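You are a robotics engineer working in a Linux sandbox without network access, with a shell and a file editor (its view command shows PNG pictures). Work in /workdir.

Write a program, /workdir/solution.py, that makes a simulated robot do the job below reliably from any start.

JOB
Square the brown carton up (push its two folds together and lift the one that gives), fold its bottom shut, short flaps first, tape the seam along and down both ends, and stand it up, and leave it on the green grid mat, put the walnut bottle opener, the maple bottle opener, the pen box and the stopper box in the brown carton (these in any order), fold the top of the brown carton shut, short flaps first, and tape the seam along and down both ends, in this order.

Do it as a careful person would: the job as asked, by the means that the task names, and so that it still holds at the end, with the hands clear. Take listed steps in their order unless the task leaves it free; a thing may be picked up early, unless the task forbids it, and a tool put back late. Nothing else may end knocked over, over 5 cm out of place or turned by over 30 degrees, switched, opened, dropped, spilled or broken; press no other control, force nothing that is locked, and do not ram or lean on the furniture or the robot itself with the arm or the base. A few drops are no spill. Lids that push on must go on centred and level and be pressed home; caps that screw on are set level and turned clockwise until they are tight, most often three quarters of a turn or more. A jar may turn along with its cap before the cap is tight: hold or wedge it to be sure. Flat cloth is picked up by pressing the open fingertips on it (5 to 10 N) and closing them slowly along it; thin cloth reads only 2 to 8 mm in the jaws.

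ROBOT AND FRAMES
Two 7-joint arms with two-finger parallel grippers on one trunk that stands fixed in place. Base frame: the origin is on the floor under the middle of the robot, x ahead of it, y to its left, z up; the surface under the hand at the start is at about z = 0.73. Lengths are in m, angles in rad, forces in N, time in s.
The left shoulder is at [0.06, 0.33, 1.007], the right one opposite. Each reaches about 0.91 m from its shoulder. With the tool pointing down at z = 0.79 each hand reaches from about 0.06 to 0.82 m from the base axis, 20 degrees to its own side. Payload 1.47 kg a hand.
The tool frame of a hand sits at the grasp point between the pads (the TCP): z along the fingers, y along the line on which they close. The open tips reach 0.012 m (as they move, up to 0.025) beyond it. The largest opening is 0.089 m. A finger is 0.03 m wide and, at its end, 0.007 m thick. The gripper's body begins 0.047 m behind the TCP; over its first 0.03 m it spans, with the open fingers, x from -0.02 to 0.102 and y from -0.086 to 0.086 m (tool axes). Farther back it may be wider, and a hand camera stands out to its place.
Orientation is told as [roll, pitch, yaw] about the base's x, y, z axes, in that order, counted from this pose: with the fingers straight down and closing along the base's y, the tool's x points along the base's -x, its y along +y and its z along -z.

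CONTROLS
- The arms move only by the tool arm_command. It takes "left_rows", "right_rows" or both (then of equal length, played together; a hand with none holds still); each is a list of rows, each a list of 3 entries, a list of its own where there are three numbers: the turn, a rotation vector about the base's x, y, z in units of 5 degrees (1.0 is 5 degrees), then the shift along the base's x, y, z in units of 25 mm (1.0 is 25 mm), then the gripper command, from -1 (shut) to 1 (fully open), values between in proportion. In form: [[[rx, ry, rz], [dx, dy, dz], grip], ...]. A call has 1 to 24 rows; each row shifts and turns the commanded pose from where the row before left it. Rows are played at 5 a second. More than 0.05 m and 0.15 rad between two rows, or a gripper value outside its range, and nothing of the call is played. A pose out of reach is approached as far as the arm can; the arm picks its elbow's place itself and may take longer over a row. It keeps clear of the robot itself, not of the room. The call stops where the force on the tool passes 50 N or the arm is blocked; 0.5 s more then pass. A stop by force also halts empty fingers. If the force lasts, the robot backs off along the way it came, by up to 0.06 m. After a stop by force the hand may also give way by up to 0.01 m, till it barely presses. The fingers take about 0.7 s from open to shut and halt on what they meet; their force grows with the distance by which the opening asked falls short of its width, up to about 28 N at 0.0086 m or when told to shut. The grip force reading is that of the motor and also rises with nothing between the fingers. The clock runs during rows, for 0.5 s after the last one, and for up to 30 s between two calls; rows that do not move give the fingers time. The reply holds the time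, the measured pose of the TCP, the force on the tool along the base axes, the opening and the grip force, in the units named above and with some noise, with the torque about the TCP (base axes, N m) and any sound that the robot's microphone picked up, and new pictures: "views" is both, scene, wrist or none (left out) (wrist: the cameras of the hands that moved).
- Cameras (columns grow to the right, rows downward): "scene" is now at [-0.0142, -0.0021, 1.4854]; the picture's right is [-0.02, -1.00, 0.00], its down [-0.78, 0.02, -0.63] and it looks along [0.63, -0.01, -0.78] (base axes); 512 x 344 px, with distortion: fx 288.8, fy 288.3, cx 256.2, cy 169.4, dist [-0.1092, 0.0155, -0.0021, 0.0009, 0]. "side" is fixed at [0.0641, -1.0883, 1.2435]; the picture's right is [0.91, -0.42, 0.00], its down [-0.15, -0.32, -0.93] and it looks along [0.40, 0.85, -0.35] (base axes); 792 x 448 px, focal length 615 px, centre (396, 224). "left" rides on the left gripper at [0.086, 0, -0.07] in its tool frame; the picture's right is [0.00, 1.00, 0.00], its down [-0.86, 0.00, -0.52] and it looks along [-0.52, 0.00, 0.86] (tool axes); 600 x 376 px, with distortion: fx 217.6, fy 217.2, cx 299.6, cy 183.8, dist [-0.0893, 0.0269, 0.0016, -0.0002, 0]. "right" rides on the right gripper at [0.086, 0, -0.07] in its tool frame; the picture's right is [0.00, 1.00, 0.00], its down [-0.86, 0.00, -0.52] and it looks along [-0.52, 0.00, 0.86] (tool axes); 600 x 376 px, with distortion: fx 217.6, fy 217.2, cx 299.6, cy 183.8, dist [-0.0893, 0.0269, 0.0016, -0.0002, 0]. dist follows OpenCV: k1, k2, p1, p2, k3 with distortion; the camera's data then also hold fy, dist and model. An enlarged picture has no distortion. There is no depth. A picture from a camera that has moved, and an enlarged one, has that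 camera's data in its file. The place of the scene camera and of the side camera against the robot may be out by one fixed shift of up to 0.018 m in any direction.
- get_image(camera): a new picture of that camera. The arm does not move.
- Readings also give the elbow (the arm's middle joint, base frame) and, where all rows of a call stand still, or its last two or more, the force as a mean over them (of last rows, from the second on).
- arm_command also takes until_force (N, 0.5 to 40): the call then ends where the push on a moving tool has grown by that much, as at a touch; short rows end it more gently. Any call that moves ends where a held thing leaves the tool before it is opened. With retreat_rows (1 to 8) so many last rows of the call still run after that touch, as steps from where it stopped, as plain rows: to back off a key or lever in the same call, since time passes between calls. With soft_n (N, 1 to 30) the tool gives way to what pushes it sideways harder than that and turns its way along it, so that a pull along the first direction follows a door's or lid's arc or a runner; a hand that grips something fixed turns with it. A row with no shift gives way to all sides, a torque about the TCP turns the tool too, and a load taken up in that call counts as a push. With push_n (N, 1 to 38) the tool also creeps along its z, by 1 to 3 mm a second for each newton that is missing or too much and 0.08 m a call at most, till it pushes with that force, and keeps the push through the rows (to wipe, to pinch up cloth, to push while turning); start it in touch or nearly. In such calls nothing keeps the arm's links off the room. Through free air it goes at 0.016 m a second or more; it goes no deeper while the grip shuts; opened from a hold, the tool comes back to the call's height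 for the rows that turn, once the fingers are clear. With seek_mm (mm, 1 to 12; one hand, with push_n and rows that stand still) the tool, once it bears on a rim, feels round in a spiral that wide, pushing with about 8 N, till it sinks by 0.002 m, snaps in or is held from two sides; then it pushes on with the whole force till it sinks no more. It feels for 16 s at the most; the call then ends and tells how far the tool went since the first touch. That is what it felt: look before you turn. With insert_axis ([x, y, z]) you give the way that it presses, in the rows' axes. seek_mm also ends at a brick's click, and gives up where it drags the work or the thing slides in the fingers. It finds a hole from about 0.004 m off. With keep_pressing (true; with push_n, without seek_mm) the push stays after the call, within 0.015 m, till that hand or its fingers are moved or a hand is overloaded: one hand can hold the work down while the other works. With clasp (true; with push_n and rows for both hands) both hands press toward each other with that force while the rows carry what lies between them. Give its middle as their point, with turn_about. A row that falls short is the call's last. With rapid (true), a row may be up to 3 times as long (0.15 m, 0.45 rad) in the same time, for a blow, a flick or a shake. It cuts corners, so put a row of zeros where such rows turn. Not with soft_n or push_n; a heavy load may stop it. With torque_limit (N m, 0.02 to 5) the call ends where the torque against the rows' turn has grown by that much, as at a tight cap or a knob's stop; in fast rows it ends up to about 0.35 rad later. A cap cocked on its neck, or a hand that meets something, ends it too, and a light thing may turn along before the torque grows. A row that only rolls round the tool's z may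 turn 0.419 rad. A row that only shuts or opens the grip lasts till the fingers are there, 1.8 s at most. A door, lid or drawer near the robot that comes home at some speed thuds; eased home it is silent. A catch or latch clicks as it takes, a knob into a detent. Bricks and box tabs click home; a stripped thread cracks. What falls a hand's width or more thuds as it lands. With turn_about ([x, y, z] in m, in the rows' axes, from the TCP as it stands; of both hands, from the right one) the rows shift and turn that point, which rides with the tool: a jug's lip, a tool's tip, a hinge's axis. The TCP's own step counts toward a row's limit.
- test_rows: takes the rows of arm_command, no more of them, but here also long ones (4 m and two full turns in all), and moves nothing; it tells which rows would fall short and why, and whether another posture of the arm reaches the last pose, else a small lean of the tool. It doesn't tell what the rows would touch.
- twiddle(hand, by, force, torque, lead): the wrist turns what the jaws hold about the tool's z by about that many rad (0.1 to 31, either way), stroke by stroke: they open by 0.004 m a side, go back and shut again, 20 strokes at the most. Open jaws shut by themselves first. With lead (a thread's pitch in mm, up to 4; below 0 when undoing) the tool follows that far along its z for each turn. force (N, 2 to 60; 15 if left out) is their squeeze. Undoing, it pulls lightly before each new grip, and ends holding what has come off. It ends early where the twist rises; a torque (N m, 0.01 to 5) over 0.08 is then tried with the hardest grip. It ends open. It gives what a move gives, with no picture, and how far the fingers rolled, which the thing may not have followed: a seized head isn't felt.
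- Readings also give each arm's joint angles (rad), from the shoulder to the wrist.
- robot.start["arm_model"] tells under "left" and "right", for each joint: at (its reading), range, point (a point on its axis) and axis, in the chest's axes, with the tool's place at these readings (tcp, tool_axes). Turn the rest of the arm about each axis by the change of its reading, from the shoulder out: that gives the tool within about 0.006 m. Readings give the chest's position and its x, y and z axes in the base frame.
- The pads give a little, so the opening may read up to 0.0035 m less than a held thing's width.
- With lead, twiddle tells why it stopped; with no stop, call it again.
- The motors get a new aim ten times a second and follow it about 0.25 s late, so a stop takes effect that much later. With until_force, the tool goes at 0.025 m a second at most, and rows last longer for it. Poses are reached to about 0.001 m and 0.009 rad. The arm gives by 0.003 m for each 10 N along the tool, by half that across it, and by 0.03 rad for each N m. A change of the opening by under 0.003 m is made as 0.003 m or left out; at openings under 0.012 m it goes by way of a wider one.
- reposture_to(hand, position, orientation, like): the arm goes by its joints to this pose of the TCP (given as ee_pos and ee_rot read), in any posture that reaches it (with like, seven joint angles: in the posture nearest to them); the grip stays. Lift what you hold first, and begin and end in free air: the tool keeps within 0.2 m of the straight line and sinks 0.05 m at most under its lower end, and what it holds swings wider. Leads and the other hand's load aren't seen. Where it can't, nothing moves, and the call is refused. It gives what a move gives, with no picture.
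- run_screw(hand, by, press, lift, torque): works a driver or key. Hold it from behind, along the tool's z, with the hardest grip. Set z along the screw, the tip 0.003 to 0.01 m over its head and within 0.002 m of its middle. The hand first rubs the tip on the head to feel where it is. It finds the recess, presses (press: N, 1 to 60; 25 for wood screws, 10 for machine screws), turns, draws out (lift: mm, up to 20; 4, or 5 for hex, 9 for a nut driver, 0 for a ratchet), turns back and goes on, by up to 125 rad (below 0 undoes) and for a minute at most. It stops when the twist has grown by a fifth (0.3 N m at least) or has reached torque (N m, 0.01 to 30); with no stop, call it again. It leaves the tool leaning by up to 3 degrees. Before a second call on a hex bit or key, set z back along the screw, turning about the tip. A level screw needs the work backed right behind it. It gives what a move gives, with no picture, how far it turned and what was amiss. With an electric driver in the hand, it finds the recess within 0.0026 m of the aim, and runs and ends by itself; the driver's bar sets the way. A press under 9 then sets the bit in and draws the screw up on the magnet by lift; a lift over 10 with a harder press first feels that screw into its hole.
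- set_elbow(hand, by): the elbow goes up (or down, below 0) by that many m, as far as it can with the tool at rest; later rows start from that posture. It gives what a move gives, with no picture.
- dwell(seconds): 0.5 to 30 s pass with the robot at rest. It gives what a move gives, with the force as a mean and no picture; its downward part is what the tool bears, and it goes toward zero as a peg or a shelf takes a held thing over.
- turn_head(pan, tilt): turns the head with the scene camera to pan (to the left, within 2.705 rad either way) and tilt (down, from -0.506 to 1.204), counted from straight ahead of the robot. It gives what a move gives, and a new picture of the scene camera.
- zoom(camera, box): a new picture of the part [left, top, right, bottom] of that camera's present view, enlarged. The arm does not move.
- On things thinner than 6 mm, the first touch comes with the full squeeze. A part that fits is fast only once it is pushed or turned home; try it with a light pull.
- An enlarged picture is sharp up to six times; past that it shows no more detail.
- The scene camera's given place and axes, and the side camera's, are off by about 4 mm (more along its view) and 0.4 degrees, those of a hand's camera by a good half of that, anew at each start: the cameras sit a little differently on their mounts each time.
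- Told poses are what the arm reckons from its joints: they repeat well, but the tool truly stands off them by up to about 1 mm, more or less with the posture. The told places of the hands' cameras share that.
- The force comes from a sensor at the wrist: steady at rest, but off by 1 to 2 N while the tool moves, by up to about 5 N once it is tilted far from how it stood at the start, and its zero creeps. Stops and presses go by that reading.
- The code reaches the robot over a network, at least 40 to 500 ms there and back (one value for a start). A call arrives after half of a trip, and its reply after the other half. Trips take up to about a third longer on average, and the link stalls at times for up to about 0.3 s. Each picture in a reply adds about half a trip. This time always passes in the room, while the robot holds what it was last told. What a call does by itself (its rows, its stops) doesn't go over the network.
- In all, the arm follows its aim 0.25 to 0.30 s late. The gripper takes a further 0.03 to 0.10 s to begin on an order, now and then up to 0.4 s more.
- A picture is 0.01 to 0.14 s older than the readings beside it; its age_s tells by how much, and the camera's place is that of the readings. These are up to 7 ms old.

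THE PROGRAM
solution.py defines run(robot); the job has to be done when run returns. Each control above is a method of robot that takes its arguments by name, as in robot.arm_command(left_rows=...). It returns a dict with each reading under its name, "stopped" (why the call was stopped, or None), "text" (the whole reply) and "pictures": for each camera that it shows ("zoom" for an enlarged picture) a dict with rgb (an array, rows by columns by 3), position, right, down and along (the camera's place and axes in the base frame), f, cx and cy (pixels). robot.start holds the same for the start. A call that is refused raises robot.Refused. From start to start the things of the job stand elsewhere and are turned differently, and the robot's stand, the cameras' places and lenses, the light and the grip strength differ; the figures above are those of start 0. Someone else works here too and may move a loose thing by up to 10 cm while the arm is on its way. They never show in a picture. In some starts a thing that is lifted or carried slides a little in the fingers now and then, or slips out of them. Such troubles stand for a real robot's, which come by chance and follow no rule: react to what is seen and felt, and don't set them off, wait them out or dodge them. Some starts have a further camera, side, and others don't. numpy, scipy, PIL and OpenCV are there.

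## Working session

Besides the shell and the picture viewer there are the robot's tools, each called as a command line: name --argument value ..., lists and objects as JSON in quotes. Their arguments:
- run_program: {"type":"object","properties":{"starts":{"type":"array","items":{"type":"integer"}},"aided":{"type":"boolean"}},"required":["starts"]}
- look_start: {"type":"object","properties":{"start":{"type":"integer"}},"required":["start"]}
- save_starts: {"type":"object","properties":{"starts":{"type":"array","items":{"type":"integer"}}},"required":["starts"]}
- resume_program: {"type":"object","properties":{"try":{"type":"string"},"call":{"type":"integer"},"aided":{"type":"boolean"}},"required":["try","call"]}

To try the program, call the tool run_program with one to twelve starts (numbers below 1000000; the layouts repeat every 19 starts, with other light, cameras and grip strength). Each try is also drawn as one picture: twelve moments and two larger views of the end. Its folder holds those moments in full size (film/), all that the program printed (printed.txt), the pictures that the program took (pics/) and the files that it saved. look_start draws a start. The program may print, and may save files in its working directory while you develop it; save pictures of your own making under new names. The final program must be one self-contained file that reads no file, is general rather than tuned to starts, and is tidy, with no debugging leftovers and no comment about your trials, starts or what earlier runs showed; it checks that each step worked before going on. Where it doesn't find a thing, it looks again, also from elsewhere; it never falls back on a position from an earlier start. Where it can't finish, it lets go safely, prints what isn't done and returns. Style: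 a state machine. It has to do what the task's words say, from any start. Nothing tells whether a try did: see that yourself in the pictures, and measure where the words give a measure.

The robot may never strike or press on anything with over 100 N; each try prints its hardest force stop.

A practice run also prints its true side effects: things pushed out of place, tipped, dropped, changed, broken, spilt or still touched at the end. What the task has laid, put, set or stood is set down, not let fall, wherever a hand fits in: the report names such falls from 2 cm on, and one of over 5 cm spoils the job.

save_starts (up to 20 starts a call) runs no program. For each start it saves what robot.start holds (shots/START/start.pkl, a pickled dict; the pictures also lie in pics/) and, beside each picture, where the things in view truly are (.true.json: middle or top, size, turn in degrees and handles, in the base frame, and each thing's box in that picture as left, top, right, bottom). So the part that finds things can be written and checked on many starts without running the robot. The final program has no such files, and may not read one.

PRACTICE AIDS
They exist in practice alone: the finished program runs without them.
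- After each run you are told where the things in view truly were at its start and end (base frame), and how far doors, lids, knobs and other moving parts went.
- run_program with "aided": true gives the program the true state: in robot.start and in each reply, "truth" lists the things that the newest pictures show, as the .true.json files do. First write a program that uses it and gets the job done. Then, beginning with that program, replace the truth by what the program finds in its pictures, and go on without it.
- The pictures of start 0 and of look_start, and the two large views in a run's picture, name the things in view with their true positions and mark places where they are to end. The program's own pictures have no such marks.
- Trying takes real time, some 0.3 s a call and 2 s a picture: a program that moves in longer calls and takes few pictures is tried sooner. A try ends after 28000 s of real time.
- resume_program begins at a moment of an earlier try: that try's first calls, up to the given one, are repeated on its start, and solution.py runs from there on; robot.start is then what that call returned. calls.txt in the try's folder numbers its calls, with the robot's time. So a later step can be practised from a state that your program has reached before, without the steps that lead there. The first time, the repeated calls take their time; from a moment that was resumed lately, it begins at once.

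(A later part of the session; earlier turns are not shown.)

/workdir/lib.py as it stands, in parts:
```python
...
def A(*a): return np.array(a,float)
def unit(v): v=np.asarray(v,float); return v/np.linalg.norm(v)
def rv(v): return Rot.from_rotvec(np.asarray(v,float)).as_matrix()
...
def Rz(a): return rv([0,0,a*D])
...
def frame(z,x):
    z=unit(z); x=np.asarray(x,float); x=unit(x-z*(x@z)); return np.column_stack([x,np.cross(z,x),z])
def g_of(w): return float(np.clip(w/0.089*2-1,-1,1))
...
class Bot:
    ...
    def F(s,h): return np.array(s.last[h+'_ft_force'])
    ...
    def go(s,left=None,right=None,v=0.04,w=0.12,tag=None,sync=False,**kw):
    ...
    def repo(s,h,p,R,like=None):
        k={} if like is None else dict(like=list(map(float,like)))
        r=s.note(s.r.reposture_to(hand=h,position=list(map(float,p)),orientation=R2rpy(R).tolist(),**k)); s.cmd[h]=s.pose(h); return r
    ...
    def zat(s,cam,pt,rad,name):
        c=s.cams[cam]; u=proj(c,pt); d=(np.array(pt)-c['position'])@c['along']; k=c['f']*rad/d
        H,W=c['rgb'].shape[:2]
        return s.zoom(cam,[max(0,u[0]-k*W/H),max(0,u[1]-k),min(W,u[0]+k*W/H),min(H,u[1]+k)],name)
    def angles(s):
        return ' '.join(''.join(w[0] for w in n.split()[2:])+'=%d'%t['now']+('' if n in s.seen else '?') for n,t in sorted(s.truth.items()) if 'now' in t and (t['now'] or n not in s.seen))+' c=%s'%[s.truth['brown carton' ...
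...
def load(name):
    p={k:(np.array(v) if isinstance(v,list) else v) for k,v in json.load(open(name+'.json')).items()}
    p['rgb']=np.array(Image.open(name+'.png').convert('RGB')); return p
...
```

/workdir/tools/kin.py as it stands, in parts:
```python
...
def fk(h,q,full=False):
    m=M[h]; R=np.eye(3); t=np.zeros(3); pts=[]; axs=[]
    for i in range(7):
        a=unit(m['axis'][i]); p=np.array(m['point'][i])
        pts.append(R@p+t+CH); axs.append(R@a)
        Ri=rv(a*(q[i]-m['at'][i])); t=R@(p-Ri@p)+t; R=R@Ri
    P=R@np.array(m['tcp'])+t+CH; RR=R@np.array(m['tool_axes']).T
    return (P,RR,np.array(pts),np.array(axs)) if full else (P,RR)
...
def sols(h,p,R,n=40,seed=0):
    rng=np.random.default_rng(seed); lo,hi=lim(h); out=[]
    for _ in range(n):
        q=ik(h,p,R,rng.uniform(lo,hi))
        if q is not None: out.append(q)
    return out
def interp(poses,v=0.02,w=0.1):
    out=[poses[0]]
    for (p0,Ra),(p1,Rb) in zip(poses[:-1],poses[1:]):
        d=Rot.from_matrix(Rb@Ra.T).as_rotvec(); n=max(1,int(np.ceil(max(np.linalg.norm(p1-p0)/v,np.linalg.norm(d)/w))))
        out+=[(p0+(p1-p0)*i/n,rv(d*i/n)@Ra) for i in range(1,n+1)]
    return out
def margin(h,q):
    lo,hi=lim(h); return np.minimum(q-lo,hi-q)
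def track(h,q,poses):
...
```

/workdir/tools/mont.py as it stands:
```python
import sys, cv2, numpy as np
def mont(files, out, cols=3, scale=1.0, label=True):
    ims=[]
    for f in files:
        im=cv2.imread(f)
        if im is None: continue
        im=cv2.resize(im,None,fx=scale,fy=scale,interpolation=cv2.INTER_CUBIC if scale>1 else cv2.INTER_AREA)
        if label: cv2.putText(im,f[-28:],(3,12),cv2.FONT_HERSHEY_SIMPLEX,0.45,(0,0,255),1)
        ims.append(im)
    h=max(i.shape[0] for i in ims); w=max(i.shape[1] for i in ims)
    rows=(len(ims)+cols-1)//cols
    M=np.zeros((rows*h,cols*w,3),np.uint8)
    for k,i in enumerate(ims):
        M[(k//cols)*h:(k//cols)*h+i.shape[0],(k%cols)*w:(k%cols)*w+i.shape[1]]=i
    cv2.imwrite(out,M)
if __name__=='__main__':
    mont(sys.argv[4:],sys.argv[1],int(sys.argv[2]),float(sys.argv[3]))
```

resume_program --try "014_start0" --call 57 --aided true

```text
start 0: the program ran to its end; ended at 184 s after 17 calls; force stops 0; side effects: none; picture: runs/015_start0/film.png
truly, at the start (base frame, m): brown carton middle [0.532, -0.108, 0.732], turned -69.0 degrees; green grid mat top [0.588, -0.16, 0.73], turned -90.0 degrees; walnut bottle opener middle [0.511, 0.105, 0.741], turned 102.0 degrees; brown carton inside top [0.493, -0.123, 0.808], turned -69.0 degrees; maple bottle opener middle [0.489, 0.262, 0.741], turned -11.0 degrees; pen box middle [0.639, 0.276, 0.743], turned 44.0 degrees; stopper box middle [0.688, 0.111, 0.749], turned 45.0 degrees; brown carton back bottom flap middle [0.506, -0.279, 0.741], turned to 0.0 degrees (shut 90.0, open 0.0); brown carton right bottom flap middle [0.522, -0.31, 0.734], turned to -0.0 degrees (shut 90.0, open 0.0); brown carton back wall middle [0.586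, -0.247, 0.741], turned to 178.0 degrees (shut 90.0, open 0.0); brown carton front bottom flap middle [0.452, -0.139, 0.732], turned to 0.0 degrees (shut 90.0, open 0.0); brown carton left bottom flap middle [0.443, -0.105, 0.738], turned to 0.0 degrees (shut 90.0, open 0.0); brown carton right wall middle [0.599, -0.28, 0.734], turned to 2.0 degrees (shut 90.0, open 0.0); brown carton left wall middle [0.52, -0.075, 0.738], turned to 2.0 degrees (shut 90.0, open 0.0); brown carton back top flap middle [0.667, -0.216, 0.741], turned to 0.0 degrees (shut 90.0, open 0.0); brown carton right top flap middle [0.676, -0.25, 0.734], turned to -0.0 degrees (shut 90.0, open 0.0)
truly, at the end (base frame, m): brown carton middle [0.44, -0.157, 0.854], turned -93.0 degrees; green grid mat top [0.588, -0.16, 0.73], turned -90.0 degrees; walnut bottle opener middle [0.511, 0.105, 0.741], turned 102.0 degrees; brown carton inside top [0.516, -0.162, 0.896], turned -93.0 degrees; maple bottle opener middle [0.489, 0.262, 0.741], turned -11.0 degrees; pen box middle [0.639, 0.276, 0.743], turned 44.0 degrees; stopper box middle [0.688, 0.111, 0.749], turned 45.0 degrees; brown carton right bottom flap middle [0.512, -0.236, 0.907], turned to 76.7 degrees (shut 90.0, open 0.0); brown carton left bottom flap middle [0.521, -0.087, 0.907], turned to 76.9 degrees (shut 90.0, open 0.0); brown carton right wall middle [0.511, -0.273, 0.854], turned to 90.0 degrees (shut 90.0, open 0.0); brown carton left wall middle [0.523, -0.05, 0.854], turned to 90.0 degrees (shut 90.0, open 0.0); brown carton back bottom flap middle [0.592, -0.165, 0.94], turned to 2.0 degrees (shut 90.0, open 0.0); brown carton front bottom flap middle [0.44, -0.157, 0.94], turned to -0.2 degrees (shut 90.0, open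 0.0); brown carton back wall middle [0.593, -0.165, 0.854], turned to 90.0 degrees (shut 90.0, open 0.0); brown carton right top flap middle [0.51, -0.273, 0.772], turned to 0.8 degrees (shut 90.0, open 0.0); brown carton left top flap middle [0.523, -0.049, 0.772], turned to -1.3 degrees (shut 90.0, open 0.0)
truly, parts that move: brown carton back bottom flap turns from 90 (shut) to 0 (open) degrees: 0 at the start, -2.8 to 2 on the way, 2 at the end; brown carton right bottom flap turns from 90 (shut) to 0 (open) degrees: -0 at the start, -0.6 to 137.5 on the way, 76.7 at the end; brown carton back wall turns from 90 (shut) to 0 (open) degrees: 178 at the start, 45 to 178 on the way, 90 at the end; brown carton front bottom flap turns from 90 (shut) to 0 (open) degrees: 0 at the start, -0.2 to 0 on the way, -0.2 at the end; brown carton left bottom flap turns from 90 (shut) to 0 (open) degrees: 0 at the start, -1.5 to 137.9 on the way, 76.9 at the end; brown carton right wall turns from 90 (shut) to 0 (open) degrees: 2 at the start, 2 to 135 on the way, 90 at the end; brown carton left wall turns from 90 (shut) to 0 (open) degrees: 2 at the start, 2 to 135 on the way, 90 at the end; brown carton back top flap turns from 90 (shut) to 0 (open) degrees: 0 at the start, 0 to 1.4 on the way, 1.4 at the end
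(-0.03, 0.045) [0.4 0.5 0.2] [0.3 0.5 0.1] bbf=1 bw=87 fbf=0 lbf=0 ltf=-1 lw=92 rbf=0 rtf=0 rw=92 c=[[0.439, -0.161, 0.854], -93.0, 90]
(np.float64(0.017234018715767734), np.float64(0.031234018715767732)) [1.  4.9 3. ] [-0.1 -3.1  3.4] bbf=1 bw=89 fbf=0 lbf=40 ltf=-1 lw=90 rbf=39 rtf=0 rw=90 c=[[0.441, -0.158, 0.854], -93.0, 90]
(np.float64(0.03028596439157378), np.float64(0.00616146435034573)) [0.7 0.3 4.8] [0.  0.5 5.2] bbf=1 bw=89 fbf=0 lbf=74 ltf=-1 lw=90 rbf=74 rtf=0 rw=90 c=[[0.441, -0.158, 0.854], -93.0, 90]
(0.05, 0.006) [0.6 4.  5.1] [-0.2 -3.   4.7] bbf=1 bw=89 fbf=0 lbf=82 ltf=-1 lw=90 rbf=82 rtf=0 rw=90 c=[[0.441, -0.158, 0.854], -93.0, 90]
(0.05, 0.06) [0.2 0.3 0. ] [ 0.1  0.5 -0.1] bbf=1 bw=89 fbf=0 lbf=41 ltf=-1 lw=90 rbf=41 rtf=0 rw=90 c=[[0.44, -0.158, 0.854], -93.0, 90]
(0.05, 0.006) [-0.1 -1.9  5.4] [0.9 1.9 5.1] bbf=1 bw=89 fbf=0 lbf=83 ltf=-1 lw=90 rbf=84 rtf=0 rw=90 c=[[0.441, -0.158, 0.854], -93.0, 90]
(0.05, -0.005) [-0.3 -0.6  4.7] [1.5 2.6 4.4] bbf=1 bw=89 fbf=0 lbf=101 ltf=-1 lw=90 rbf=101 rtf=0 rw=90 c=[[0.441, -0.158, 0.854], -93.0, 90]
(0.05, -0.015) [0.2 0.1 5.2] [0.8 0.5 4.9] bbf=1 bw=89 fbf=0 lbf=116 ltf=-1 lw=90 rbf=116 rtf=0 rw=90 c=[[0.441, -0.158, 0.854], -93.0, 90]
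(0.05, -0.025) [ 0.4 -0.5  3.7] [0.3 1.1 3.9] bbf=1 bw=89 fbf=0 lbf=128 ltf=-1 lw=90 rbf=128 rtf=0 rw=90 c=[[0.441, -0.158, 0.854], -93.0, 90]
(0.05, -0.035) [ 0.2 -1.1  3.4] [1.  1.8 3.1] bbf=1 bw=89 fbf=0 lbf=137 ltf=-1 lw=90 rbf=137 rtf=0 rw=90 c=[[0.441, -0.158, 0.854], -93.0, 90]
(0.05, 0.06) [0.3 0.3 0.4] [ 0.4  0.3 -0.2] bbf=2 bw=90 fbf=0 lbf=76 ltf=-1 lw=90 rbf=76 rtf=0 rw=90 c=[[0.44, -0.157, 0.854], -93.0, 90]
(-0.05, 0.15) [-0.1  0.   0. ] [ 0.6  0.5 -0.5] bbf=2 bw=90 fbf=0 lbf=76 ltf=-1 lw=90 rbf=76 rtf=0 rw=90 c=[[0.44, -0.157, 0.854], -93.0, 90]
```

```bash
cd /workdir && r=$(ls -d runs/* | tail -1) && python3 tools/mont.py /tmp/m.png 3 0.6 $r/h{0,1,2}.png
```

```text
(no output)
```

View /tmp/m.png

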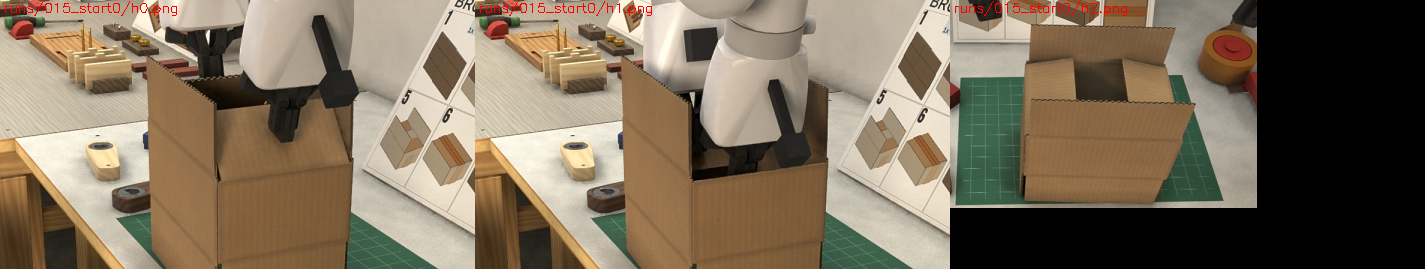

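```bash
cd /workdir && cp solution.py exp_short.py
python3 tools/mont.py /tmp/m.png 2 1.0 runs/002_start0/gun_wrist.png runs/003_start10/r1z.png; ls runs/007_start0 runs/009_start0; cat runs/007_start0/solution.py | head -24
```

```text
runs/007_start0:
calls.txt
film
film.png
pics
printed.txt
s1.json
s1.png
s2.json
s2.png
s3.json
s3.png
s4_2.json
s4_2.png
s4_8.json
s4_8.png
solution.py
w0.json
w0.png
w1.json
w1.png
w2.json
w2.png
w3.json
w3.png

runs/009_start0:
calls.txt
film
film.png
pics
printed.txt
s3.json
s3.png
s4_2.json
s4_2.png
s4_5.json
s4_5.png
s5.json
s5.png
s6.json
s6.png
s7.json
s7.png
s8.json
s8.png
solution.py
import sys; sys.path.insert(0,'/workdir')
from lib import *
def run(robot):
    b=Bot(robot); b.cams=robot.start['pictures']
    G=Rz(3); g0=A(0.721,-0.486,0.759)
    be=50*D
    Rt=frame(A(np.sin(be),0,-np.cos(be)),A(0,0,1)); pt=A(-0.055,-0.017,0.005)   # tool in gun frame
    p=g0+G@pt; R=G@Rt
    b.repo('right',p+A(0,0,0.12),R,like=[0,0.3,0,1.8,0,0.3,0]); print(b.last['right_joint angles'])
    b.go(right=[(p+A(0,0,0.04),R,g_of(0.05)),(p,)],v=0.015,tag='at')
    b.go(right=[(None,None,-1)],tag='grip'); print(b.last['right_ft_torque'],b.last['right_gripper_force'])
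    b.pic('right','w0')
    b.go(right=[(p+A(0,0,0.08),),(None,None,None,4)],v=0.015,tag='lift');print(b.last['right_ft_torque'],b.truth.get('red tape gun'))
    b.pic('right','w1')
    b.zat('side',p+A(0.05,0,0.08),0.12,'s1')
    print(b.truth.get('red tape gun'))
    # nose down
    roller=A(0.141,-0.051,0)
    def gun(P,s,tilt):
        ez=A(0,0,1); Gm=np.column_stack([-ez,-s,np.cross(ez,s)]); Gm=rv(np.cross(ez,s)*tilt*D)@Gm
        return P+Gm@(pt-roller),Gm@Rt
    s=A(-1,0,0); P=A(0.62,-0.45,0.742)
    b.go(right=[(p+A(-0.05,0,0.25),)],tag='up')
    b.go(right=[gun(P+A(0,0,0.06),s,30),(None,None,None,4)],tag='nose');print(b.last['right_joint angles'],b.last['right_ft_torque'])
```

View /tmp/m.png

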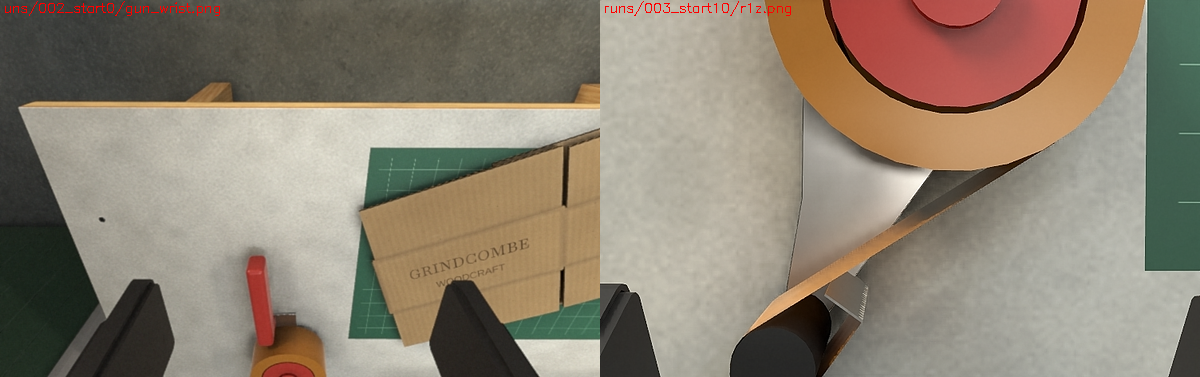

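```bash
cd /workdir && python3 tools/mont.py /tmp/m.png 3 0.65 runs/007_start0/{s1,s2,s3,s4_8}.png runs/002_start0/gun.png runs/003_start10/topz.png
```

```text
(no output)
```

View /tmp/m.png

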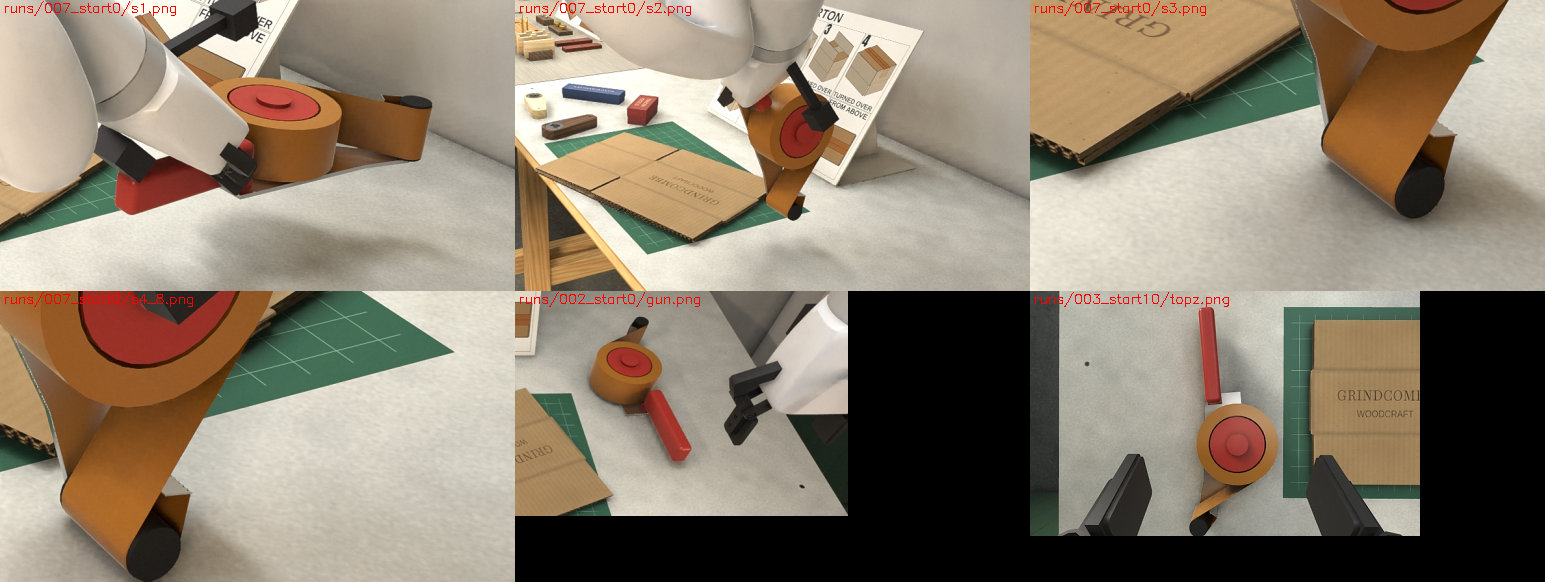

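```bash
cd /workdir && cat > /tmp/k2.py <<'EOF'
import sys; sys.path.insert(0,'/workdir/tools')
from kin import *
ez=A(0,0,1)
def gunpose(P,s,tilt,be):
    Rt=frame(A(np.sin(be*D),0,-np.cos(be*D)),A(0,0,1) if be>0 else A(1,0,0)); pt=A(-0.05,-0.017,0.005); roller=A(0.141,-0.051,0)
    Gm=np.column_stack([-ez,-s,np.cross(ez,s)]); Gm=rv(np.cross(ez,s)*tilt*D)@Gm
    return P+Gm@(pt-roller),Gm@Rt
def path(c,sa,be,top):
    s=Rz(sa)@A(1,0,0); P=lambda u,v:A(c[0],c[1],top)+u*s+v*ez
    return [gunpose(P(-0.15,0.03),s,0,be),gunpose(P(-0.13,-0.05),s,0,be),gunpose(P(-0.125,0.01),s,0,be),gunpose(P(-0.05,0.01),s,0,be),gunpose(P(0.125,0.01),s,65,be),gunpose(P(0.125,-0.05),s,65,be),gunpose(P(0.135,-0.05),s,30,be)]
def seg(a,b,n=5): return a+(b-a)*np.linspace(0,1,n)[:,None]
def score(c,sa,be,top):
    P=interp(path(c,sa,be,top),0.03,0.15); best=(-9,)
    for q in sols('right',*P[0],n=5):
        qs,ok=track('right',q,P)
        if not ok: continue
        m=min(margin('right',x).min() for x in qs); j4=min(x[3] for x in qs); cl=9; zl=9
        for x in qs:
            T,R,pts,_=fk('right',x,True)
            body=np.vstack([seg(pts[3],pts[5]),seg(pts[5],T-0.2*R[:,2],2),seg(T-0.2*R[:,2],T-0.05*R[:,2],3)])
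            cl=min(cl,np.linalg.norm(body[2:,:2]-[0.06,-0.33],axis=1).min(),np.linalg.norm(body[:,:2],axis=1).min()); zl=min(zl,body[:,2].min())
        sc=min(m,(j4-0.55),(cl-0.13)*8,(zl-0.79)*15)
        if sc>best[0]: best=(sc,m,j4,cl,zl,qs[0])
    return best
if __name__=='__main__':
  for be in(10,35):
    for sa in(120,150,180,200,220):
        o=[]
        for c in[(0.5,-0.06),(0.5,-0.2),(0.58,-0.06),(0.58,-0.2)]:
            o.append('%5.2f/%5.2f'%(score(c,sa,be,0.904)[0],score(c,sa,be,0.83)[0]))
        print(be,sa,*o,flush=True)
EOF
time python3 /tmp/k2.py
```

```text
10 120 -0.39/ 0.19 -0.28/-0.08  0.42/ 0.14  0.17/ 0.14
10 150 -9.00/-9.00 -9.00/-9.00 -9.00/-9.00 -9.00/-9.00
10 180 -9.00/-9.00  0.00/-9.00 -0.22/ 0.05 -9.00/ 0.02
10 200 -9.00/ 0.03 -9.00/ 0.25 -9.00/-9.00 -9.00/-9.00
10 220 -9.00/-9.00 -9.00/-9.00 -9.00/-9.00 -9.00/-9.00
35 120 -0.64/-0.48 -0.26/-0.21 -0.47/ 0.41  0.02/ 0.00
35 150 -0.39/-0.39 -9.00/-9.00 -0.30/-0.32 -0.77/-9.00
35 180 -9.00/-9.00 -9.00/-9.00 -9.00/-9.00 -9.00/-9.00
35 200 -9.00/-9.00 -9.00/ 0.01 -9.00/-9.00 -9.00/-9.00
35 220 -9.00/-9.00 -9.00/-9.00 -9.00/-9.00 -9.00/-9.00
real	0m9.947s
user	0m9.972s
sys	0m0.072s
```

```bash
cd /workdir && cat > /tmp/k3.py <<'EOF'
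import sys; sys.path.insert(0,'/tmp')
from k2 import *
def one(p,R):
    best=-9
    for x in sols('right',p,R,n=8):
        qs,ok=track('right',x,[(p,R)]*4)
        if not ok: continue
        x=qs[-1]; T,R_,pts,_=fk('right',x,True)
        body=np.vstack([seg(pts[3],pts[5]),seg(pts[5],T-0.2*R[:,2],2),seg(T-0.2*R[:,2],T-0.05*R[:,2],3)])
        cl=min(np.linalg.norm(body[2:,:2]-[0.06,-0.33],axis=1).min(),np.linalg.norm(body[:,:2],axis=1).min())
        best=max(best,min(margin('right',x).min(),x[3]-0.55,(cl-0.13)*8,(body[:,2].min()-0.79)*15))
    return best
for be in(0,30):
    for sa in(60,90,120,150,180,210):
        o=[]
        for c in[(0.5,-0.06),(0.5,-0.2),(0.58,-0.06),(0.58,-0.2)]:
            P=path(c,sa,be,0.904); Q=path(c,sa,be,0.83)
            o.append(' '.join('%4.1f'%max(-.9,one(*x)) for x in(P[0],P[3],P[4],Q[5])))
        print('%2d %3d'%(be,sa),' | '.join(o),flush=True)
EOF
time python3 /tmp/k3.py
```

```text
 0  60  0.2  0.4 -0.9 -0.9 | -0.3  0.2  0.9  0.9 |  0.5  0.6 -0.9 -0.9 |  0.0  0.5  0.6  0.5
 0  90  0.2  0.4  0.8  0.8 |  0.4  0.3  0.8  0.9 |  0.4  0.3  0.9  0.9 |  0.4  0.3  0.8  0.8
 0 120  0.4  0.3  0.3  0.2 |  0.7  0.5  0.0  0.4 |  0.4  0.3  0.6  0.5 |  0.7  0.5  0.2  0.5
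 0 150  1.0  0.7 -0.2  0.2 |  0.7  0.8 -0.1 -0.4 |  1.1  1.0 -0.9 -0.0 |  0.6  1.1  0.0 -0.1
 0 180  0.9  1.3  0.1 -0.9 |  0.8  1.3  0.2  0.0 |  0.2  1.0  0.1 -0.7 | -0.9  0.9  0.1  0.2
 0 210 -0.9  0.7  0.5  0.7 | -0.9  0.7  0.6  0.8 | -0.9 -0.9  0.5  0.7 | -0.9 -0.9  0.4  1.0
30  60  0.1  0.5 -0.9 -0.9 | -0.1  0.3 -0.9 -0.9 |  0.4  0.8 -0.9 -0.9 |  0.3  0.6 -0.9 -0.9
30  90  0.4  0.4  0.3  0.3 |  0.5  0.4  0.9  1.0 |  0.8  0.8 -0.9 -0.9 |  0.8  0.7  0.8  1.0
30 120  0.7  0.8  0.1  0.2 |  0.9  0.4 -0.0 -0.0 |  0.8  0.9  0.6  0.7 |  0.8  0.7  0.5  0.6
30 150  1.0  0.7 -0.3 -0.3 |  1.2  0.7 -0.3 -0.2 |  1.0  1.0  0.3  0.3 |  0.9  1.0 -0.3 -0.2
30 180  0.7  1.2 -0.5 -0.9 |  0.6  1.2 -0.4 -0.9 | -0.9  0.8  0.2 -0.9 | -0.9  0.8  0.2 -0.9
30 210 -0.9  0.6  0.1 -0.2 | -0.9  0.6  0.1  0.4 | -0.9 -0.9  0.1  0.4 | -0.9 -0.9  0.3  0.3
real	0m22.258s
user	0m22.422s
sys	0m0.036s
```

```bash
cd /workdir && cp /tmp/k2.py tools/k_tape.py && cat > solution.py <<'EOF'
import sys; sys.path.insert(0,'/workdir')
from lib import *
import pickle
ez=A(0,0,1)
def geom(b):
    T=b.truth; l=A(*T['brown carton left wall']['centre']); r=A(*T['brown carton right wall']['centre'])
    ey=unit((l-r)*[1,1,0]); return (l+r)/2,np.cross(ey,ez),ey
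def longflaps(b):
    c,ex,ey=geom(b); top=c+0.048*ez; print(c,ex)
    def hand(s,ph,dr=0,dn=0):
        lean=40 if s>0 else 18; w=0.04 if s>0 else 0
        R=rv(-s*ex*lean*D)@frame(-ez,s*ey); inw=s*ex
        a=np.sin(ph*D)*inw+np.cos(ph*D)*ez; n=-np.cos(ph*D)*inw+np.sin(ph*D)*ez
        k=top-0.077*inw+(0.056+dr)*a+(0.002+dn)*n+(0.09 if s>0 else 0.015)*ey
        return k+(0.02 if s>0 else -0.007)*inw-R@A(0.015,0,0.0245),R,g_of(w)
    b.go(left=[hand(1,0,0.07,0.015)],right=[hand(-1,0,0.07,0.015)])
    b.go(left=[hand(1,0,0,0.015)],right=[hand(-1,0,0,0.015)],v=0.02)
    def both(l0,l1,r0,r1,n):
        b.go(left=[hand(1,a) for a in np.linspace(l0,l1,n)]+[(None,None,None,3)],right=[hand(-1,a) for a in np.linspace(r0,r1,n)]+[(None,None,None,3)]); print(l1,r1,b.F('left'),b.F('right'),b.angles())
    both(0,20,0,20,6); both(20,40,20,40,6); b.zat('side',c+0.05*ez,0.15,'h0')
    both(40,45,40,70,6); both(45,50,70,88,6); b.zat('side',c+0.05*ez,0.15,'h1')
    both(50,75,88,88,6); both(75,90,88,88,6)
    for dn in(0.002,0.004):
        b.go(left=[hand(1,90,0,-dn),(None,None,None,3)]); print(dn,b.F('left'),b.F('right'),b.angles())
    b.go(right=[hand(-1,88,0,0.03),(hand(-1,88,0,0.1)[0]-0.1*ey,)],v=0.02); print(b.F('left'),b.angles())
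    b.zat('side',c+0.05*ez,0.15,'h2')
def run(robot):
    b=Bot(robot); b.cams=pickle.load(open('/workdir/shots/0/start.pkl','rb'))['pictures']
    longflaps(b)
EOF
```

```text
(no output)
```

resume_program --try "015_start0" --call 74 --aided true

```text
start 0: the program ran to its end; ended at 210 s after 14 calls; force stops 5, the hardest at 58 N; side effects: carton back bottom is still touched; carton front bottom is still touched; picture: runs/016_start0/film.png
truly, at the start (base frame, m): brown carton middle [0.532, -0.108, 0.732], turned -69.0 degrees; green grid mat top [0.588, -0.16, 0.73], turned -90.0 degrees; walnut bottle opener middle [0.511, 0.105, 0.741], turned 102.0 degrees; brown carton inside top [0.493, -0.123, 0.808], turned -69.0 degrees; maple bottle opener middle [0.489, 0.262, 0.741], turned -11.0 degrees; pen box middle [0.639, 0.276, 0.743], turned 44.0 degrees; stopper box middle [0.688, 0.111, 0.749], turned 45.0 degrees; brown carton back bottom flap middle [0.506, -0.279, 0.741], turned to 0.0 degrees (shut 90.0, open 0.0); brown carton right bottom flap middle [0.522, -0.31, 0.734], turned to -0.0 degrees (shut 90.0, open 0.0); brown carton back wall middle [0.586, -0.247, 0.741], turned to 178.0 degrees (shut 90.0, open 0.0); brown carton front bottom flap middle [0.452, -0.139, 0.732], turned to 0.0 degrees (shut 90.0, open 0.0); brown carton left bottom flap middle [0.443, -0.105, 0.738], turned to 0.0 degrees (shut 90.0, open 0.0); brown carton right wall middle [0.599, -0.28, 0.734], turned to 2.0 degrees (shut 90.0, open 0.0); brown carton left wall middle [0.52, -0.075, 0.738], turned to 2.0 degrees (shut 90.0, open 0.0); brown carton back top flap middle [0.667, -0.216, 0.741], turned to 0.0 degrees (shut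 90.0, open 0.0); brown carton right top flap middle [0.676, -0.25, 0.734], turned to -0.0 degrees (shut 90.0, open 0.0)
truly, at the end (base frame, m): brown carton middle [0.45, -0.144, 0.851], turned -120.0 degrees; walnut bottle opener middle [0.511, 0.105, 0.741], turned 102.0 degrees; brown carton inside top [0.515, -0.182, 0.895], turned -120.0 degrees; maple bottle opener middle [0.489, 0.262, 0.741], turned -11.0 degrees; pen box middle [0.639, 0.276, 0.743], turned 44.0 degrees; stopper box middle [0.688, 0.111, 0.749], turned 45.0 degrees; brown carton back bottom flap middle [0.568, -0.212, 0.937], turned to 24.6 degrees (shut 90.0, open 0.0); brown carton left bottom flap middle [0.552, -0.118, 0.901], turned to 83.4 degrees (shut 90.0, open 0.0); brown carton front bottom flap middle [0.459, -0.149, 0.936], turned to 18.9 degrees (shut 90.0, open 0.0); brown carton left wall middle [0.572, -0.086, 0.853], turned to 90.0 degrees (shut 90.0, open 0.0); brown carton back wall middle [0.583, -0.221, 0.854], turned to 90.0 degrees (shut 90.0, open 0.0); brown carton right bottom flap middle [0.478, -0.246, 0.901], turned to 83.2 degrees (shut 90.0, open 0.0); brown carton left top flap middle [0.573, -0.087, 0.77], turned to 0.9 degrees (shut 90.0, open 0.0); brown carton front top flap middle [0.441, -0.139, 0.767], turned to -17.1 degrees (shut 90.0, open 0.0); brown carton right wall middle [0.46, -0.279, 0.853], turned to 90.0 degrees (shut 90.0, open 0.0); brown carton back top flap middle [0.583, -0.221, 0.768], turned to 1.6 degrees (shut 90.0, open 0.0)
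truly, parts that move: brown carton back bottom flap turns from 90 (shut) to 0 (open) degrees: 0 at the start, 0 to 25.8 on the way, 24.6 at the end; brown carton right bottom flap turns from 90 (shut) to 0 (open) degrees: -0 at the start, -0.2 to 137.5 on the way, 83.2 at the end; brown carton back wall turns from 90 (shut) to 0 (open) degrees: 178 at the start, 87.1 to 178 on the way, 90 at the end; brown carton front bottom flap turns from 90 (shut) to 0 (open) degrees: 0 at the start, -0.2 to 24.7 on the way, 18.9 at the end; brown carton left bottom flap turns from 90 (shut) to 0 (open) degrees: 0 at the start, 0 to 137.9 on the way, 83.4 at the end; brown carton right wall turns from 90 (shut) to 0 (open) degrees: 2 at the start, 2 to 92.9 on the way, 90 at the end; brown carton left wall turns from 90 (shut) to 0 (open) degrees: 2 at the start, 2 to 92.9 on the way, 90 at the end; brown carton back top flap turns from 90 (shut) to 0 (open) degrees: 0 at the start, -0.9 to 1.6 on the way, 1.6 at the end
431, -0.154, 0.854], -102.0, 90]
[198.0]  | l [ 0.486  -0.0655  0.9824] F[-4.9, 5.6, 2.9] w0.0408 | r [ 0.5804 -0.1641  0.9856] F[5.1, -2.4, 1.8] w0.0000 stops so far: 1, the hardest at 53 N stopped in row 7 (right hand): the force on the tool passed its limit at 53 N (the readings are from after the
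45 70 [-4.9  5.6  2.9] [ 5.1 -2.4  1.8] bbf=15 btf=0 bw=90 fbf=15 ftf=0 lbf=79 ltf=-1 lw=89 rbf=79 rtf=0? rw=89 c=[[0.429, -0.15, 0.854], -104.0, 90]
[199.5]  | l [ 0.4902 -0.0649  0.9821] F[-4.8, 4.1, 2.4] w0.0408 | r [ 0.5806 -0.1673  0.9853] F[5.7, -2.6, 1.3] w0.0000 stops so far: 2, the hardest at 58 N stopped in row 4 (right hand): the force on the tool passed its limit at 58 N (the readings are from after the
50 88 [-4.8  4.1  2.4] [ 5.7 -2.6  1.3] bbf=15 btf=0 bw=90 fbf=15 ftf=1 lbf=79 ltf=-1 lw=89 rbf=79 rtf=0? rw=89 c=[[0.43, -0.148, 0.854], -107.0, 90]
[201.7]  | l [ 0.4971 -0.0659  0.9821] F[-4.6, 3.7, 3.6] w0.0408 | r [ 0.5835 -0.1709  0.9853] F[5.4, -3.1, 0.2] w0.0000 stops so far: 3, the hardest at 58 N stopped in row 3 (right hand): the force on the tool passed its limit at 58 N (the readings are from after the
75 88 [-4.6  3.7  3.6] [ 5.4 -3.1  0.2] bbf=16 btf=1 bw=90 fbf=16 ftf=0 lbf=80 ltf=-1 lw=89 rbf=80 rtf=0? rw=89 c=[[0.434, -0.147, 0.854], -109.0, 90]
[203.0]  | l [ 0.5023 -0.0651  0.9807] F[-3.0, 2.3, 0.9] w0.0445 | r [ 0.5843 -0.1732  0.983 ] F[4.0, -2.5, -0.1] w0.0000 stops so far: 4, the hardest at 58 N stopped in row 3 (left hand): the force on the tool passed its limit at 57 N (the readings are from after the 
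90 88 [-3.   2.3  0.9] [ 4.  -2.5 -0.1] bbf=15 btf=0 bw=90 fbf=16 ftf=1 lbf=80 ltf=-1 lw=90 rbf=80 rtf=0? rw=90 c=[[0.434, -0.142, 0.854], -113.0, 90]
   off left [-0.0056 -0.0048  0.0162]
0.002 [-20.    9.5  25.8] [ 18.5 -13.7   0.5] bbf=19 btf=1 bw=90 fbf=19 ftf=-23 lbf=81 ltf=0 lw=89 rbf=81 rtf=0? rw=89 c=[[0.454, -0.152, 0.85], -116.0, 87]
   off left [-0.0041 -0.0052  0.0164]
0.004 [-18.    7.7  25.1] [ 16.2 -11.2  -0.5] bbf=22 btf=1 bw=90 fbf=22 ftf=-23 lbf=82 ltf=0 lw=89 rbf=82 rtf=0? rw=89 c=[[0.455, -0.152, 0.85], -116.0, 87]
[208.8]  | l [ 0.5135 -0.0673  0.9449] F[-2.9, 4.7, 5.2] w0.0377 | r [ 0.5774 -0.1763  0.9928] F[5.1, -2.5, 1.7] w0.0000 stops so far: 5, the hardest at 58 N stopped in row 4 (right hand): the force on the tool passed its limit at 54 N (the readings are from after the
[-2.9  4.7  5.2] bbf=25 btf=1 bw=90 fbf=24 ftf=-18 lbf=83 ltf=0 lw=89 rbf=83 rtf=0? rw=90 c=[[0.449, -0.143, 0.851], -119.0, 88]
```

```bash
cd /workdir && r=$(ls -d runs/* | tail -1) && python3 tools/mont.py /tmp/m.png 3 0.6 $r/h{0,1,2}.png
```

```text
(no output)
```

View /tmp/m.png

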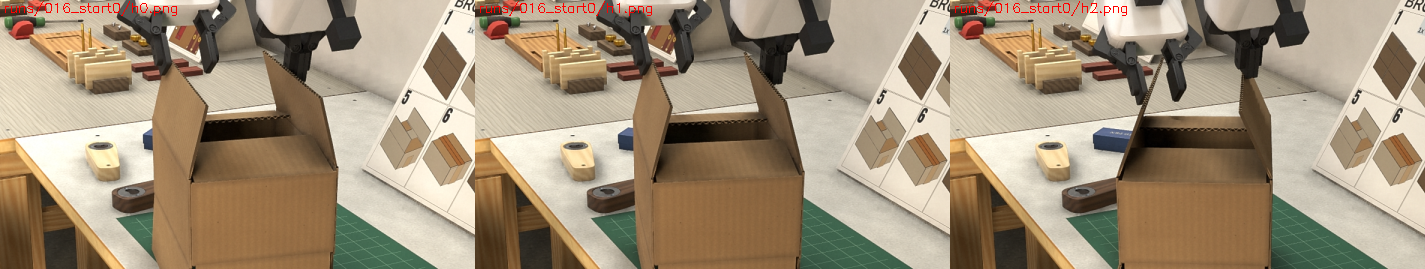

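```bash
cd /workdir
cat > solution.py <<'EOF'
import sys; sys.path.insert(0,'/workdir')
from lib import *
import pickle
ez=A(0,0,1)
def geom(b):
    T=b.truth; l=A(*T['brown carton left wall']['centre']); r=A(*T['brown carton right wall']['centre'])
    ey=unit((l-r)*[1,1,0]); return (l+r)/2,np.cross(ey,ez),ey
def longflaps(b):
    c,ex,ey=geom(b); top=c+0.048*ez; print(c,ex)
    hold=[(None,None,None,3)]
    rep=lambda t:print(t,b.F('left'),b.F('right'),b.angles())
    look=lambda n:b.zat('side',c+0.07*ez,0.15,n)
    def hand(s,ph,dr=0,dn=0):
        lean=30; w=0.04 if s>0 else 0
        R=rv(-s*ex*lean*D)@frame(-ez,s*ey); inw=s*ex
        a=np.sin(ph*D)*inw+np.cos(ph*D)*ez; n=-np.cos(ph*D)*inw+np.sin(ph*D)*ez
        k=top-0.077*inw+((0.056 if s>0 else 0.05)+dr)*a+(0.002+dn)*n+(0.065 if s>0 else -0.07)*ey
        return k+(0.02 if s>0 else -0.007)*inw-R@A(0.015,0,0.0245),R,g_of(w)
    b.go(right=[hand(-1,0,0.08,0.015)])
    RS=frame(-ez,-ex); ps=top-0.035*ex+(0.012-0.002)*ez
    b.repo('left',ps+0.12*ez,RS); print(b.last['left_joint angles'])
    b.go(left=[(ps+0.12*ez,RS,1,3),(ps+0.03*ez,)],v=0.02)
    b.go(left=[(ps,)]+hold,v=0.004); rep('straddle'); look('h0')
    b.go(right=[hand(-1,0,0,0.015)],v=0.02)
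    def arc(s,a0,a1):
        b.go(**{'left' if s>0 else 'right':[hand(s,a) for a in np.linspace(a0,a1,7)]+hold}); rep(a1)
    arc(-1,0,30); arc(-1,30,60); arc(-1,60,88); look('h1')
    b.go(right=[hand(-1,90,0,-0.001)]+hold); rep('press')
    b.go(left=[(ps+0.11*ez,),(ps+0.11*ez+0.08*ey,None,g_of(0.04))],v=0.02); rep('off')
    b.go(left=[hand(1,0,0.07,0.015)]); b.go(left=[hand(1,0,0,0.015)],v=0.02)
    arc(1,0,30); arc(1,30,60); arc(1,60,90); look('h2')
    for dn in(0.002,):
        b.go(left=[hand(1,90,0,-dn)]+hold); rep(dn)
    b.go(right=[hand(-1,88,0,0.03),(hand(-1,88,0,0.1)[0]-0.1*ey,)],v=0.02); rep('alone')
    look('h3')
def run(robot):
    b=Bot(robot); b.cams=pickle.load(open('/workdir/shots/0/start.pkl','rb'))['pictures']
    longflaps(b)
EOF
```

```text
(no output)
```

resume_program --try "015_start0" --call 74 --aided true

```text
start 0: the program ran to its end; ended at 232 s after 21 calls; force stops 0; side effects: carton front bottom is still touched; picture: runs/017_start0/film.png
truly, at the start (base frame, m): brown carton middle [0.532, -0.108, 0.732], turned -69.0 degrees; green grid mat top [0.588, -0.16, 0.73], turned -90.0 degrees; walnut bottle opener middle [0.511, 0.105, 0.741], turned 102.0 degrees; brown carton inside top [0.493, -0.123, 0.808], turned -69.0 degrees; maple bottle opener middle [0.489, 0.262, 0.741], turned -11.0 degrees; pen box middle [0.639, 0.276, 0.743], turned 44.0 degrees; stopper box middle [0.688, 0.111, 0.749], turned 45.0 degrees; brown carton back bottom flap middle [0.506, -0.279, 0.741], turned to 0.0 degrees (shut 90.0, open 0.0); brown carton right bottom flap middle [0.522, -0.31, 0.734], turned to -0.0 degrees (shut 90.0, open 0.0); brown carton back wall middle [0.586, -0.247, 0.741],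 turned to 178.0 degrees (shut 90.0, open 0.0); brown carton front bottom flap middle [0.452, -0.139, 0.732], turned to 0.0 degrees (shut 90.0, open 0.0); brown carton left bottom flap middle [0.443, -0.105, 0.738], turned to 0.0 degrees (shut 90.0, open 0.0); brown carton right wall middle [0.599, -0.28, 0.734], turned to 2.0 degrees (shut 90.0, open 0.0); brown carton left wall middle [0.52, -0.075, 0.738], turned to 2.0 degrees (shut 90.0, open 0.0); brown carton back top flap middle [0.667, -0.216, 0.741], turned to 0.0 degrees (shut 90.0, open 0.0); brown carton right top flap middle [0.676, -0.25, 0.734], turned to -0.0 degrees (shut 90.0, open 0.0)
truly, at the end (base frame, m): brown carton middle [0.398, -0.135, 0.853], turned -105.0 degrees; green grid mat top [0.588, -0.16, 0.73], turned -90.0 degrees; walnut bottle opener middle [0.511, 0.105, 0.741], turned 102.0 degrees; brown carton inside top [0.472, -0.155, 0.895], turned -105.0 degrees; maple bottle opener middle [0.489, 0.262, 0.741], turned -11.0 degrees; pen box middle [0.639, 0.276, 0.743], turned 44.0 degrees; stopper box middle [0.688, 0.111, 0.749], turned 45.0 degrees; brown carton front bottom flap middle [0.407, -0.138, 0.938], turned to 14.7 degrees (shut 90.0, open 0.0); brown carton left bottom flap middle [0.491, -0.084, 0.904], turned to 80.5 degrees (shut 90.0, open 0.0); brown carton back bottom flap middle [0.543, -0.175, 0.94], turned to 4.6 degrees (shut 90.0, open 0.0); brown carton left wall middle [0.501, -0.048, 0.853], turned to 89.5 degrees (shut 90.0, open 0.0); brown carton right bottom flap middle [0.453, -0.228, 0.906], turned to 77.5 degrees (shut 90.0, open 0.0); brown carton back wall middle [0.546, -0.176, 0.854], turned to 90.5 degrees (shut 90.0, open 0.0); brown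 carton right wall middle [0.443, -0.264, 0.853], turned to 89.5 degrees (shut 90.0, open 0.0); brown carton left top flap middle [0.502, -0.047, 0.771], turned to -1.3 degrees (shut 90.0, open 0.0); brown carton front top flap middle [0.405, -0.137, 0.767], turned to 10.2 degrees (shut 90.0, open 0.0)
truly, parts that move: brown carton back bottom flap turns from 90 (shut) to 0 (open) degrees: 0 at the start, 0 to 15.7 on the way, 4.6 at the end; brown carton right bottom flap turns from 90 (shut) to 0 (open) degrees: -0 at the start, -0 to 89.5 on the way, 77.5 at the end; brown carton back wall turns from 90 (shut) to 0 (open) degrees: 178 at the start, 87.6 to 178 on the way, 90.5 at the end; brown carton front bottom flap turns from 90 (shut) to 0 (open) degrees: 0 at the start, -0.3 to 14.7 on the way, 14.7 at the end; brown carton left bottom flap turns from 90 (shut) to 0 (open) degrees: 0 at the start, 0 to 89.9 on the way, 80.5 at the end; brown carton right wall turns from 90 (shut) to 0 (open) degrees: 2 at the start, 2 to 92.4 on the way, 89.5 at the end; brown carton left wall turns from 90 (shut) to 0 (open) degrees: 2 at the start, 2 to 92.4 on the way, 89.5 at the end; brown carton back top flap turns from 90 (shut) to 0 (open) degrees: 0 at the start, -0.4 to 2.4 on the way, -0.4 at the end
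[ 0.517  -0.1615  0.854 ] [ 0.9986 -0.0537  0.    ]
[0.714, 0.714, 0.304, 0.86, -0.202, 1.592, -2.255]
straddle [-0.3  1.2  0.9] [ 0.   0.7 -0.4] bbf=2 btf=0 bw=90 fbf=0 ftf=1 lbf=89 ltf=-1? lw=90 rbf=89 rtf=0 rw=90 c=[[0.44, -0.157, 0.854], -93.0, 90]
30 [-0.6  0.9  1.7] [ 1.5 -0.4  0.2] bbf=7 btf=0 bw=87 fbf=0 ftf=1 lbf=89 ltf=-1? lw=92 rbf=89 rtf=0 rw=92 c=[[0.425, -0.151, 0.854], -100.0, 90]
60 [-0.7  0.5  1.1] [0.9 0.5 2.6] bbf=6 bw=87 fbf=0 ftf=2 lbf=89 ltf=-1? lw=92 rbf=89 rtf=0 rw=92 c=[[0.409, -0.139, 0.854], -105.0, 90]
   off right [ 0.0038 -0.0019  0.0164]
88 [0.6 0.5 1.2] [-0.9  0.2 26.6] bbf=14 btf=0 bw=87 fbf=0 ftf=1 lbf=89 ltf=-1? lw=92 rbf=88 rtf=0 rw=92 c=[[0.41, -0.139, 0.854], -105.0, 90]
   off right [ 0.0042 -0.0021  0.019 ]
press [0.5 0.5 1.5] [-1.   1.  29.8] bbf=14 btf=1 bw=87 fbf=0 ftf=1 lbf=89 ltf=-1? lw=92 rbf=88 rtf=0 rw=92 c=[[0.41, -0.139, 0.854], -105.0, 90]
off [0.3 0.5 0. ] [ 0.2 -0.1 29.4] bbf=15 btf=1 bw=87 fbf=0 ftf=0 lbf=87 ltf=-1? lw=92 rbf=76 rtf=0 rw=92 c=[[0.411, -0.139, 0.854], -105.0, 90]
   off left [ 0.0047 -0.0001 -0.0037]
   off left [0.0057 0.0012 0.005 ]
   off left [-0.033   0.0038  0.0114]
30 [-0.6  1.4 13.4] [-0.2  0.1 29.1] bbf=15 btf=2 bw=87 fbf=1 ftf=0? lbf=87 ltf=-1 lw=92 rbf=76 rtf=0 rw=92 c=[[0.412, -0.139, 0.854], -105.0, 90]
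   off left [-0.0531  0.0051  0.0314]
60 [-0.1  0.6 15.3] [ 0.2 -0.1 28.5] bbf=15 btf=2 bw=87 fbf=1 ftf=0? lbf=87 ltf=-1 lw=92 rbf=76 rtf=0 rw=92 c=[[0.412, -0.139, 0.854], -105.0, 90]
   off left [-0.0584  0.006   0.0583]
90 [-1.7  0.6 29.1] [ 1.1  0.4 28. ] bbf=15 btf=2 bw=87 fbf=2 ftf=0? lbf=87 ltf=-1 lw=92 rbf=76 rtf=0 rw=92 c=[[0.412, -0.139, 0.854], -105.0, 90]
   off left [-0.0582  0.0061  0.0601]
0.002 [-0.6  0.  30.6] [ 1.   0.1 28.1] bbf=15 btf=2 bw=87 fbf=2 ftf=0? lbf=87 ltf=-1 lw=92 rbf=76 rtf=0 rw=92 c=[[0.412, -0.139, 0.854], -105.0, 90]
alone [-0.5  0.4 27.1] [ 0.2  0.7 -0.2] bbf=4 btf=0 bw=90 fbf=14 ftf=10 lbf=80 ltf=-1 lw=89 rbf=77 rtf=0? rw=89 c=[[0.398, -0.135, 0.853], -105.0, 90]
```

```bash
cd /workdir && r=$(ls -d runs/* | tail -1) && python3 tools/mont.py /tmp/m.png 2 0.6 $r/h{0,1,2,3}.png
```

```text
(no output)
```

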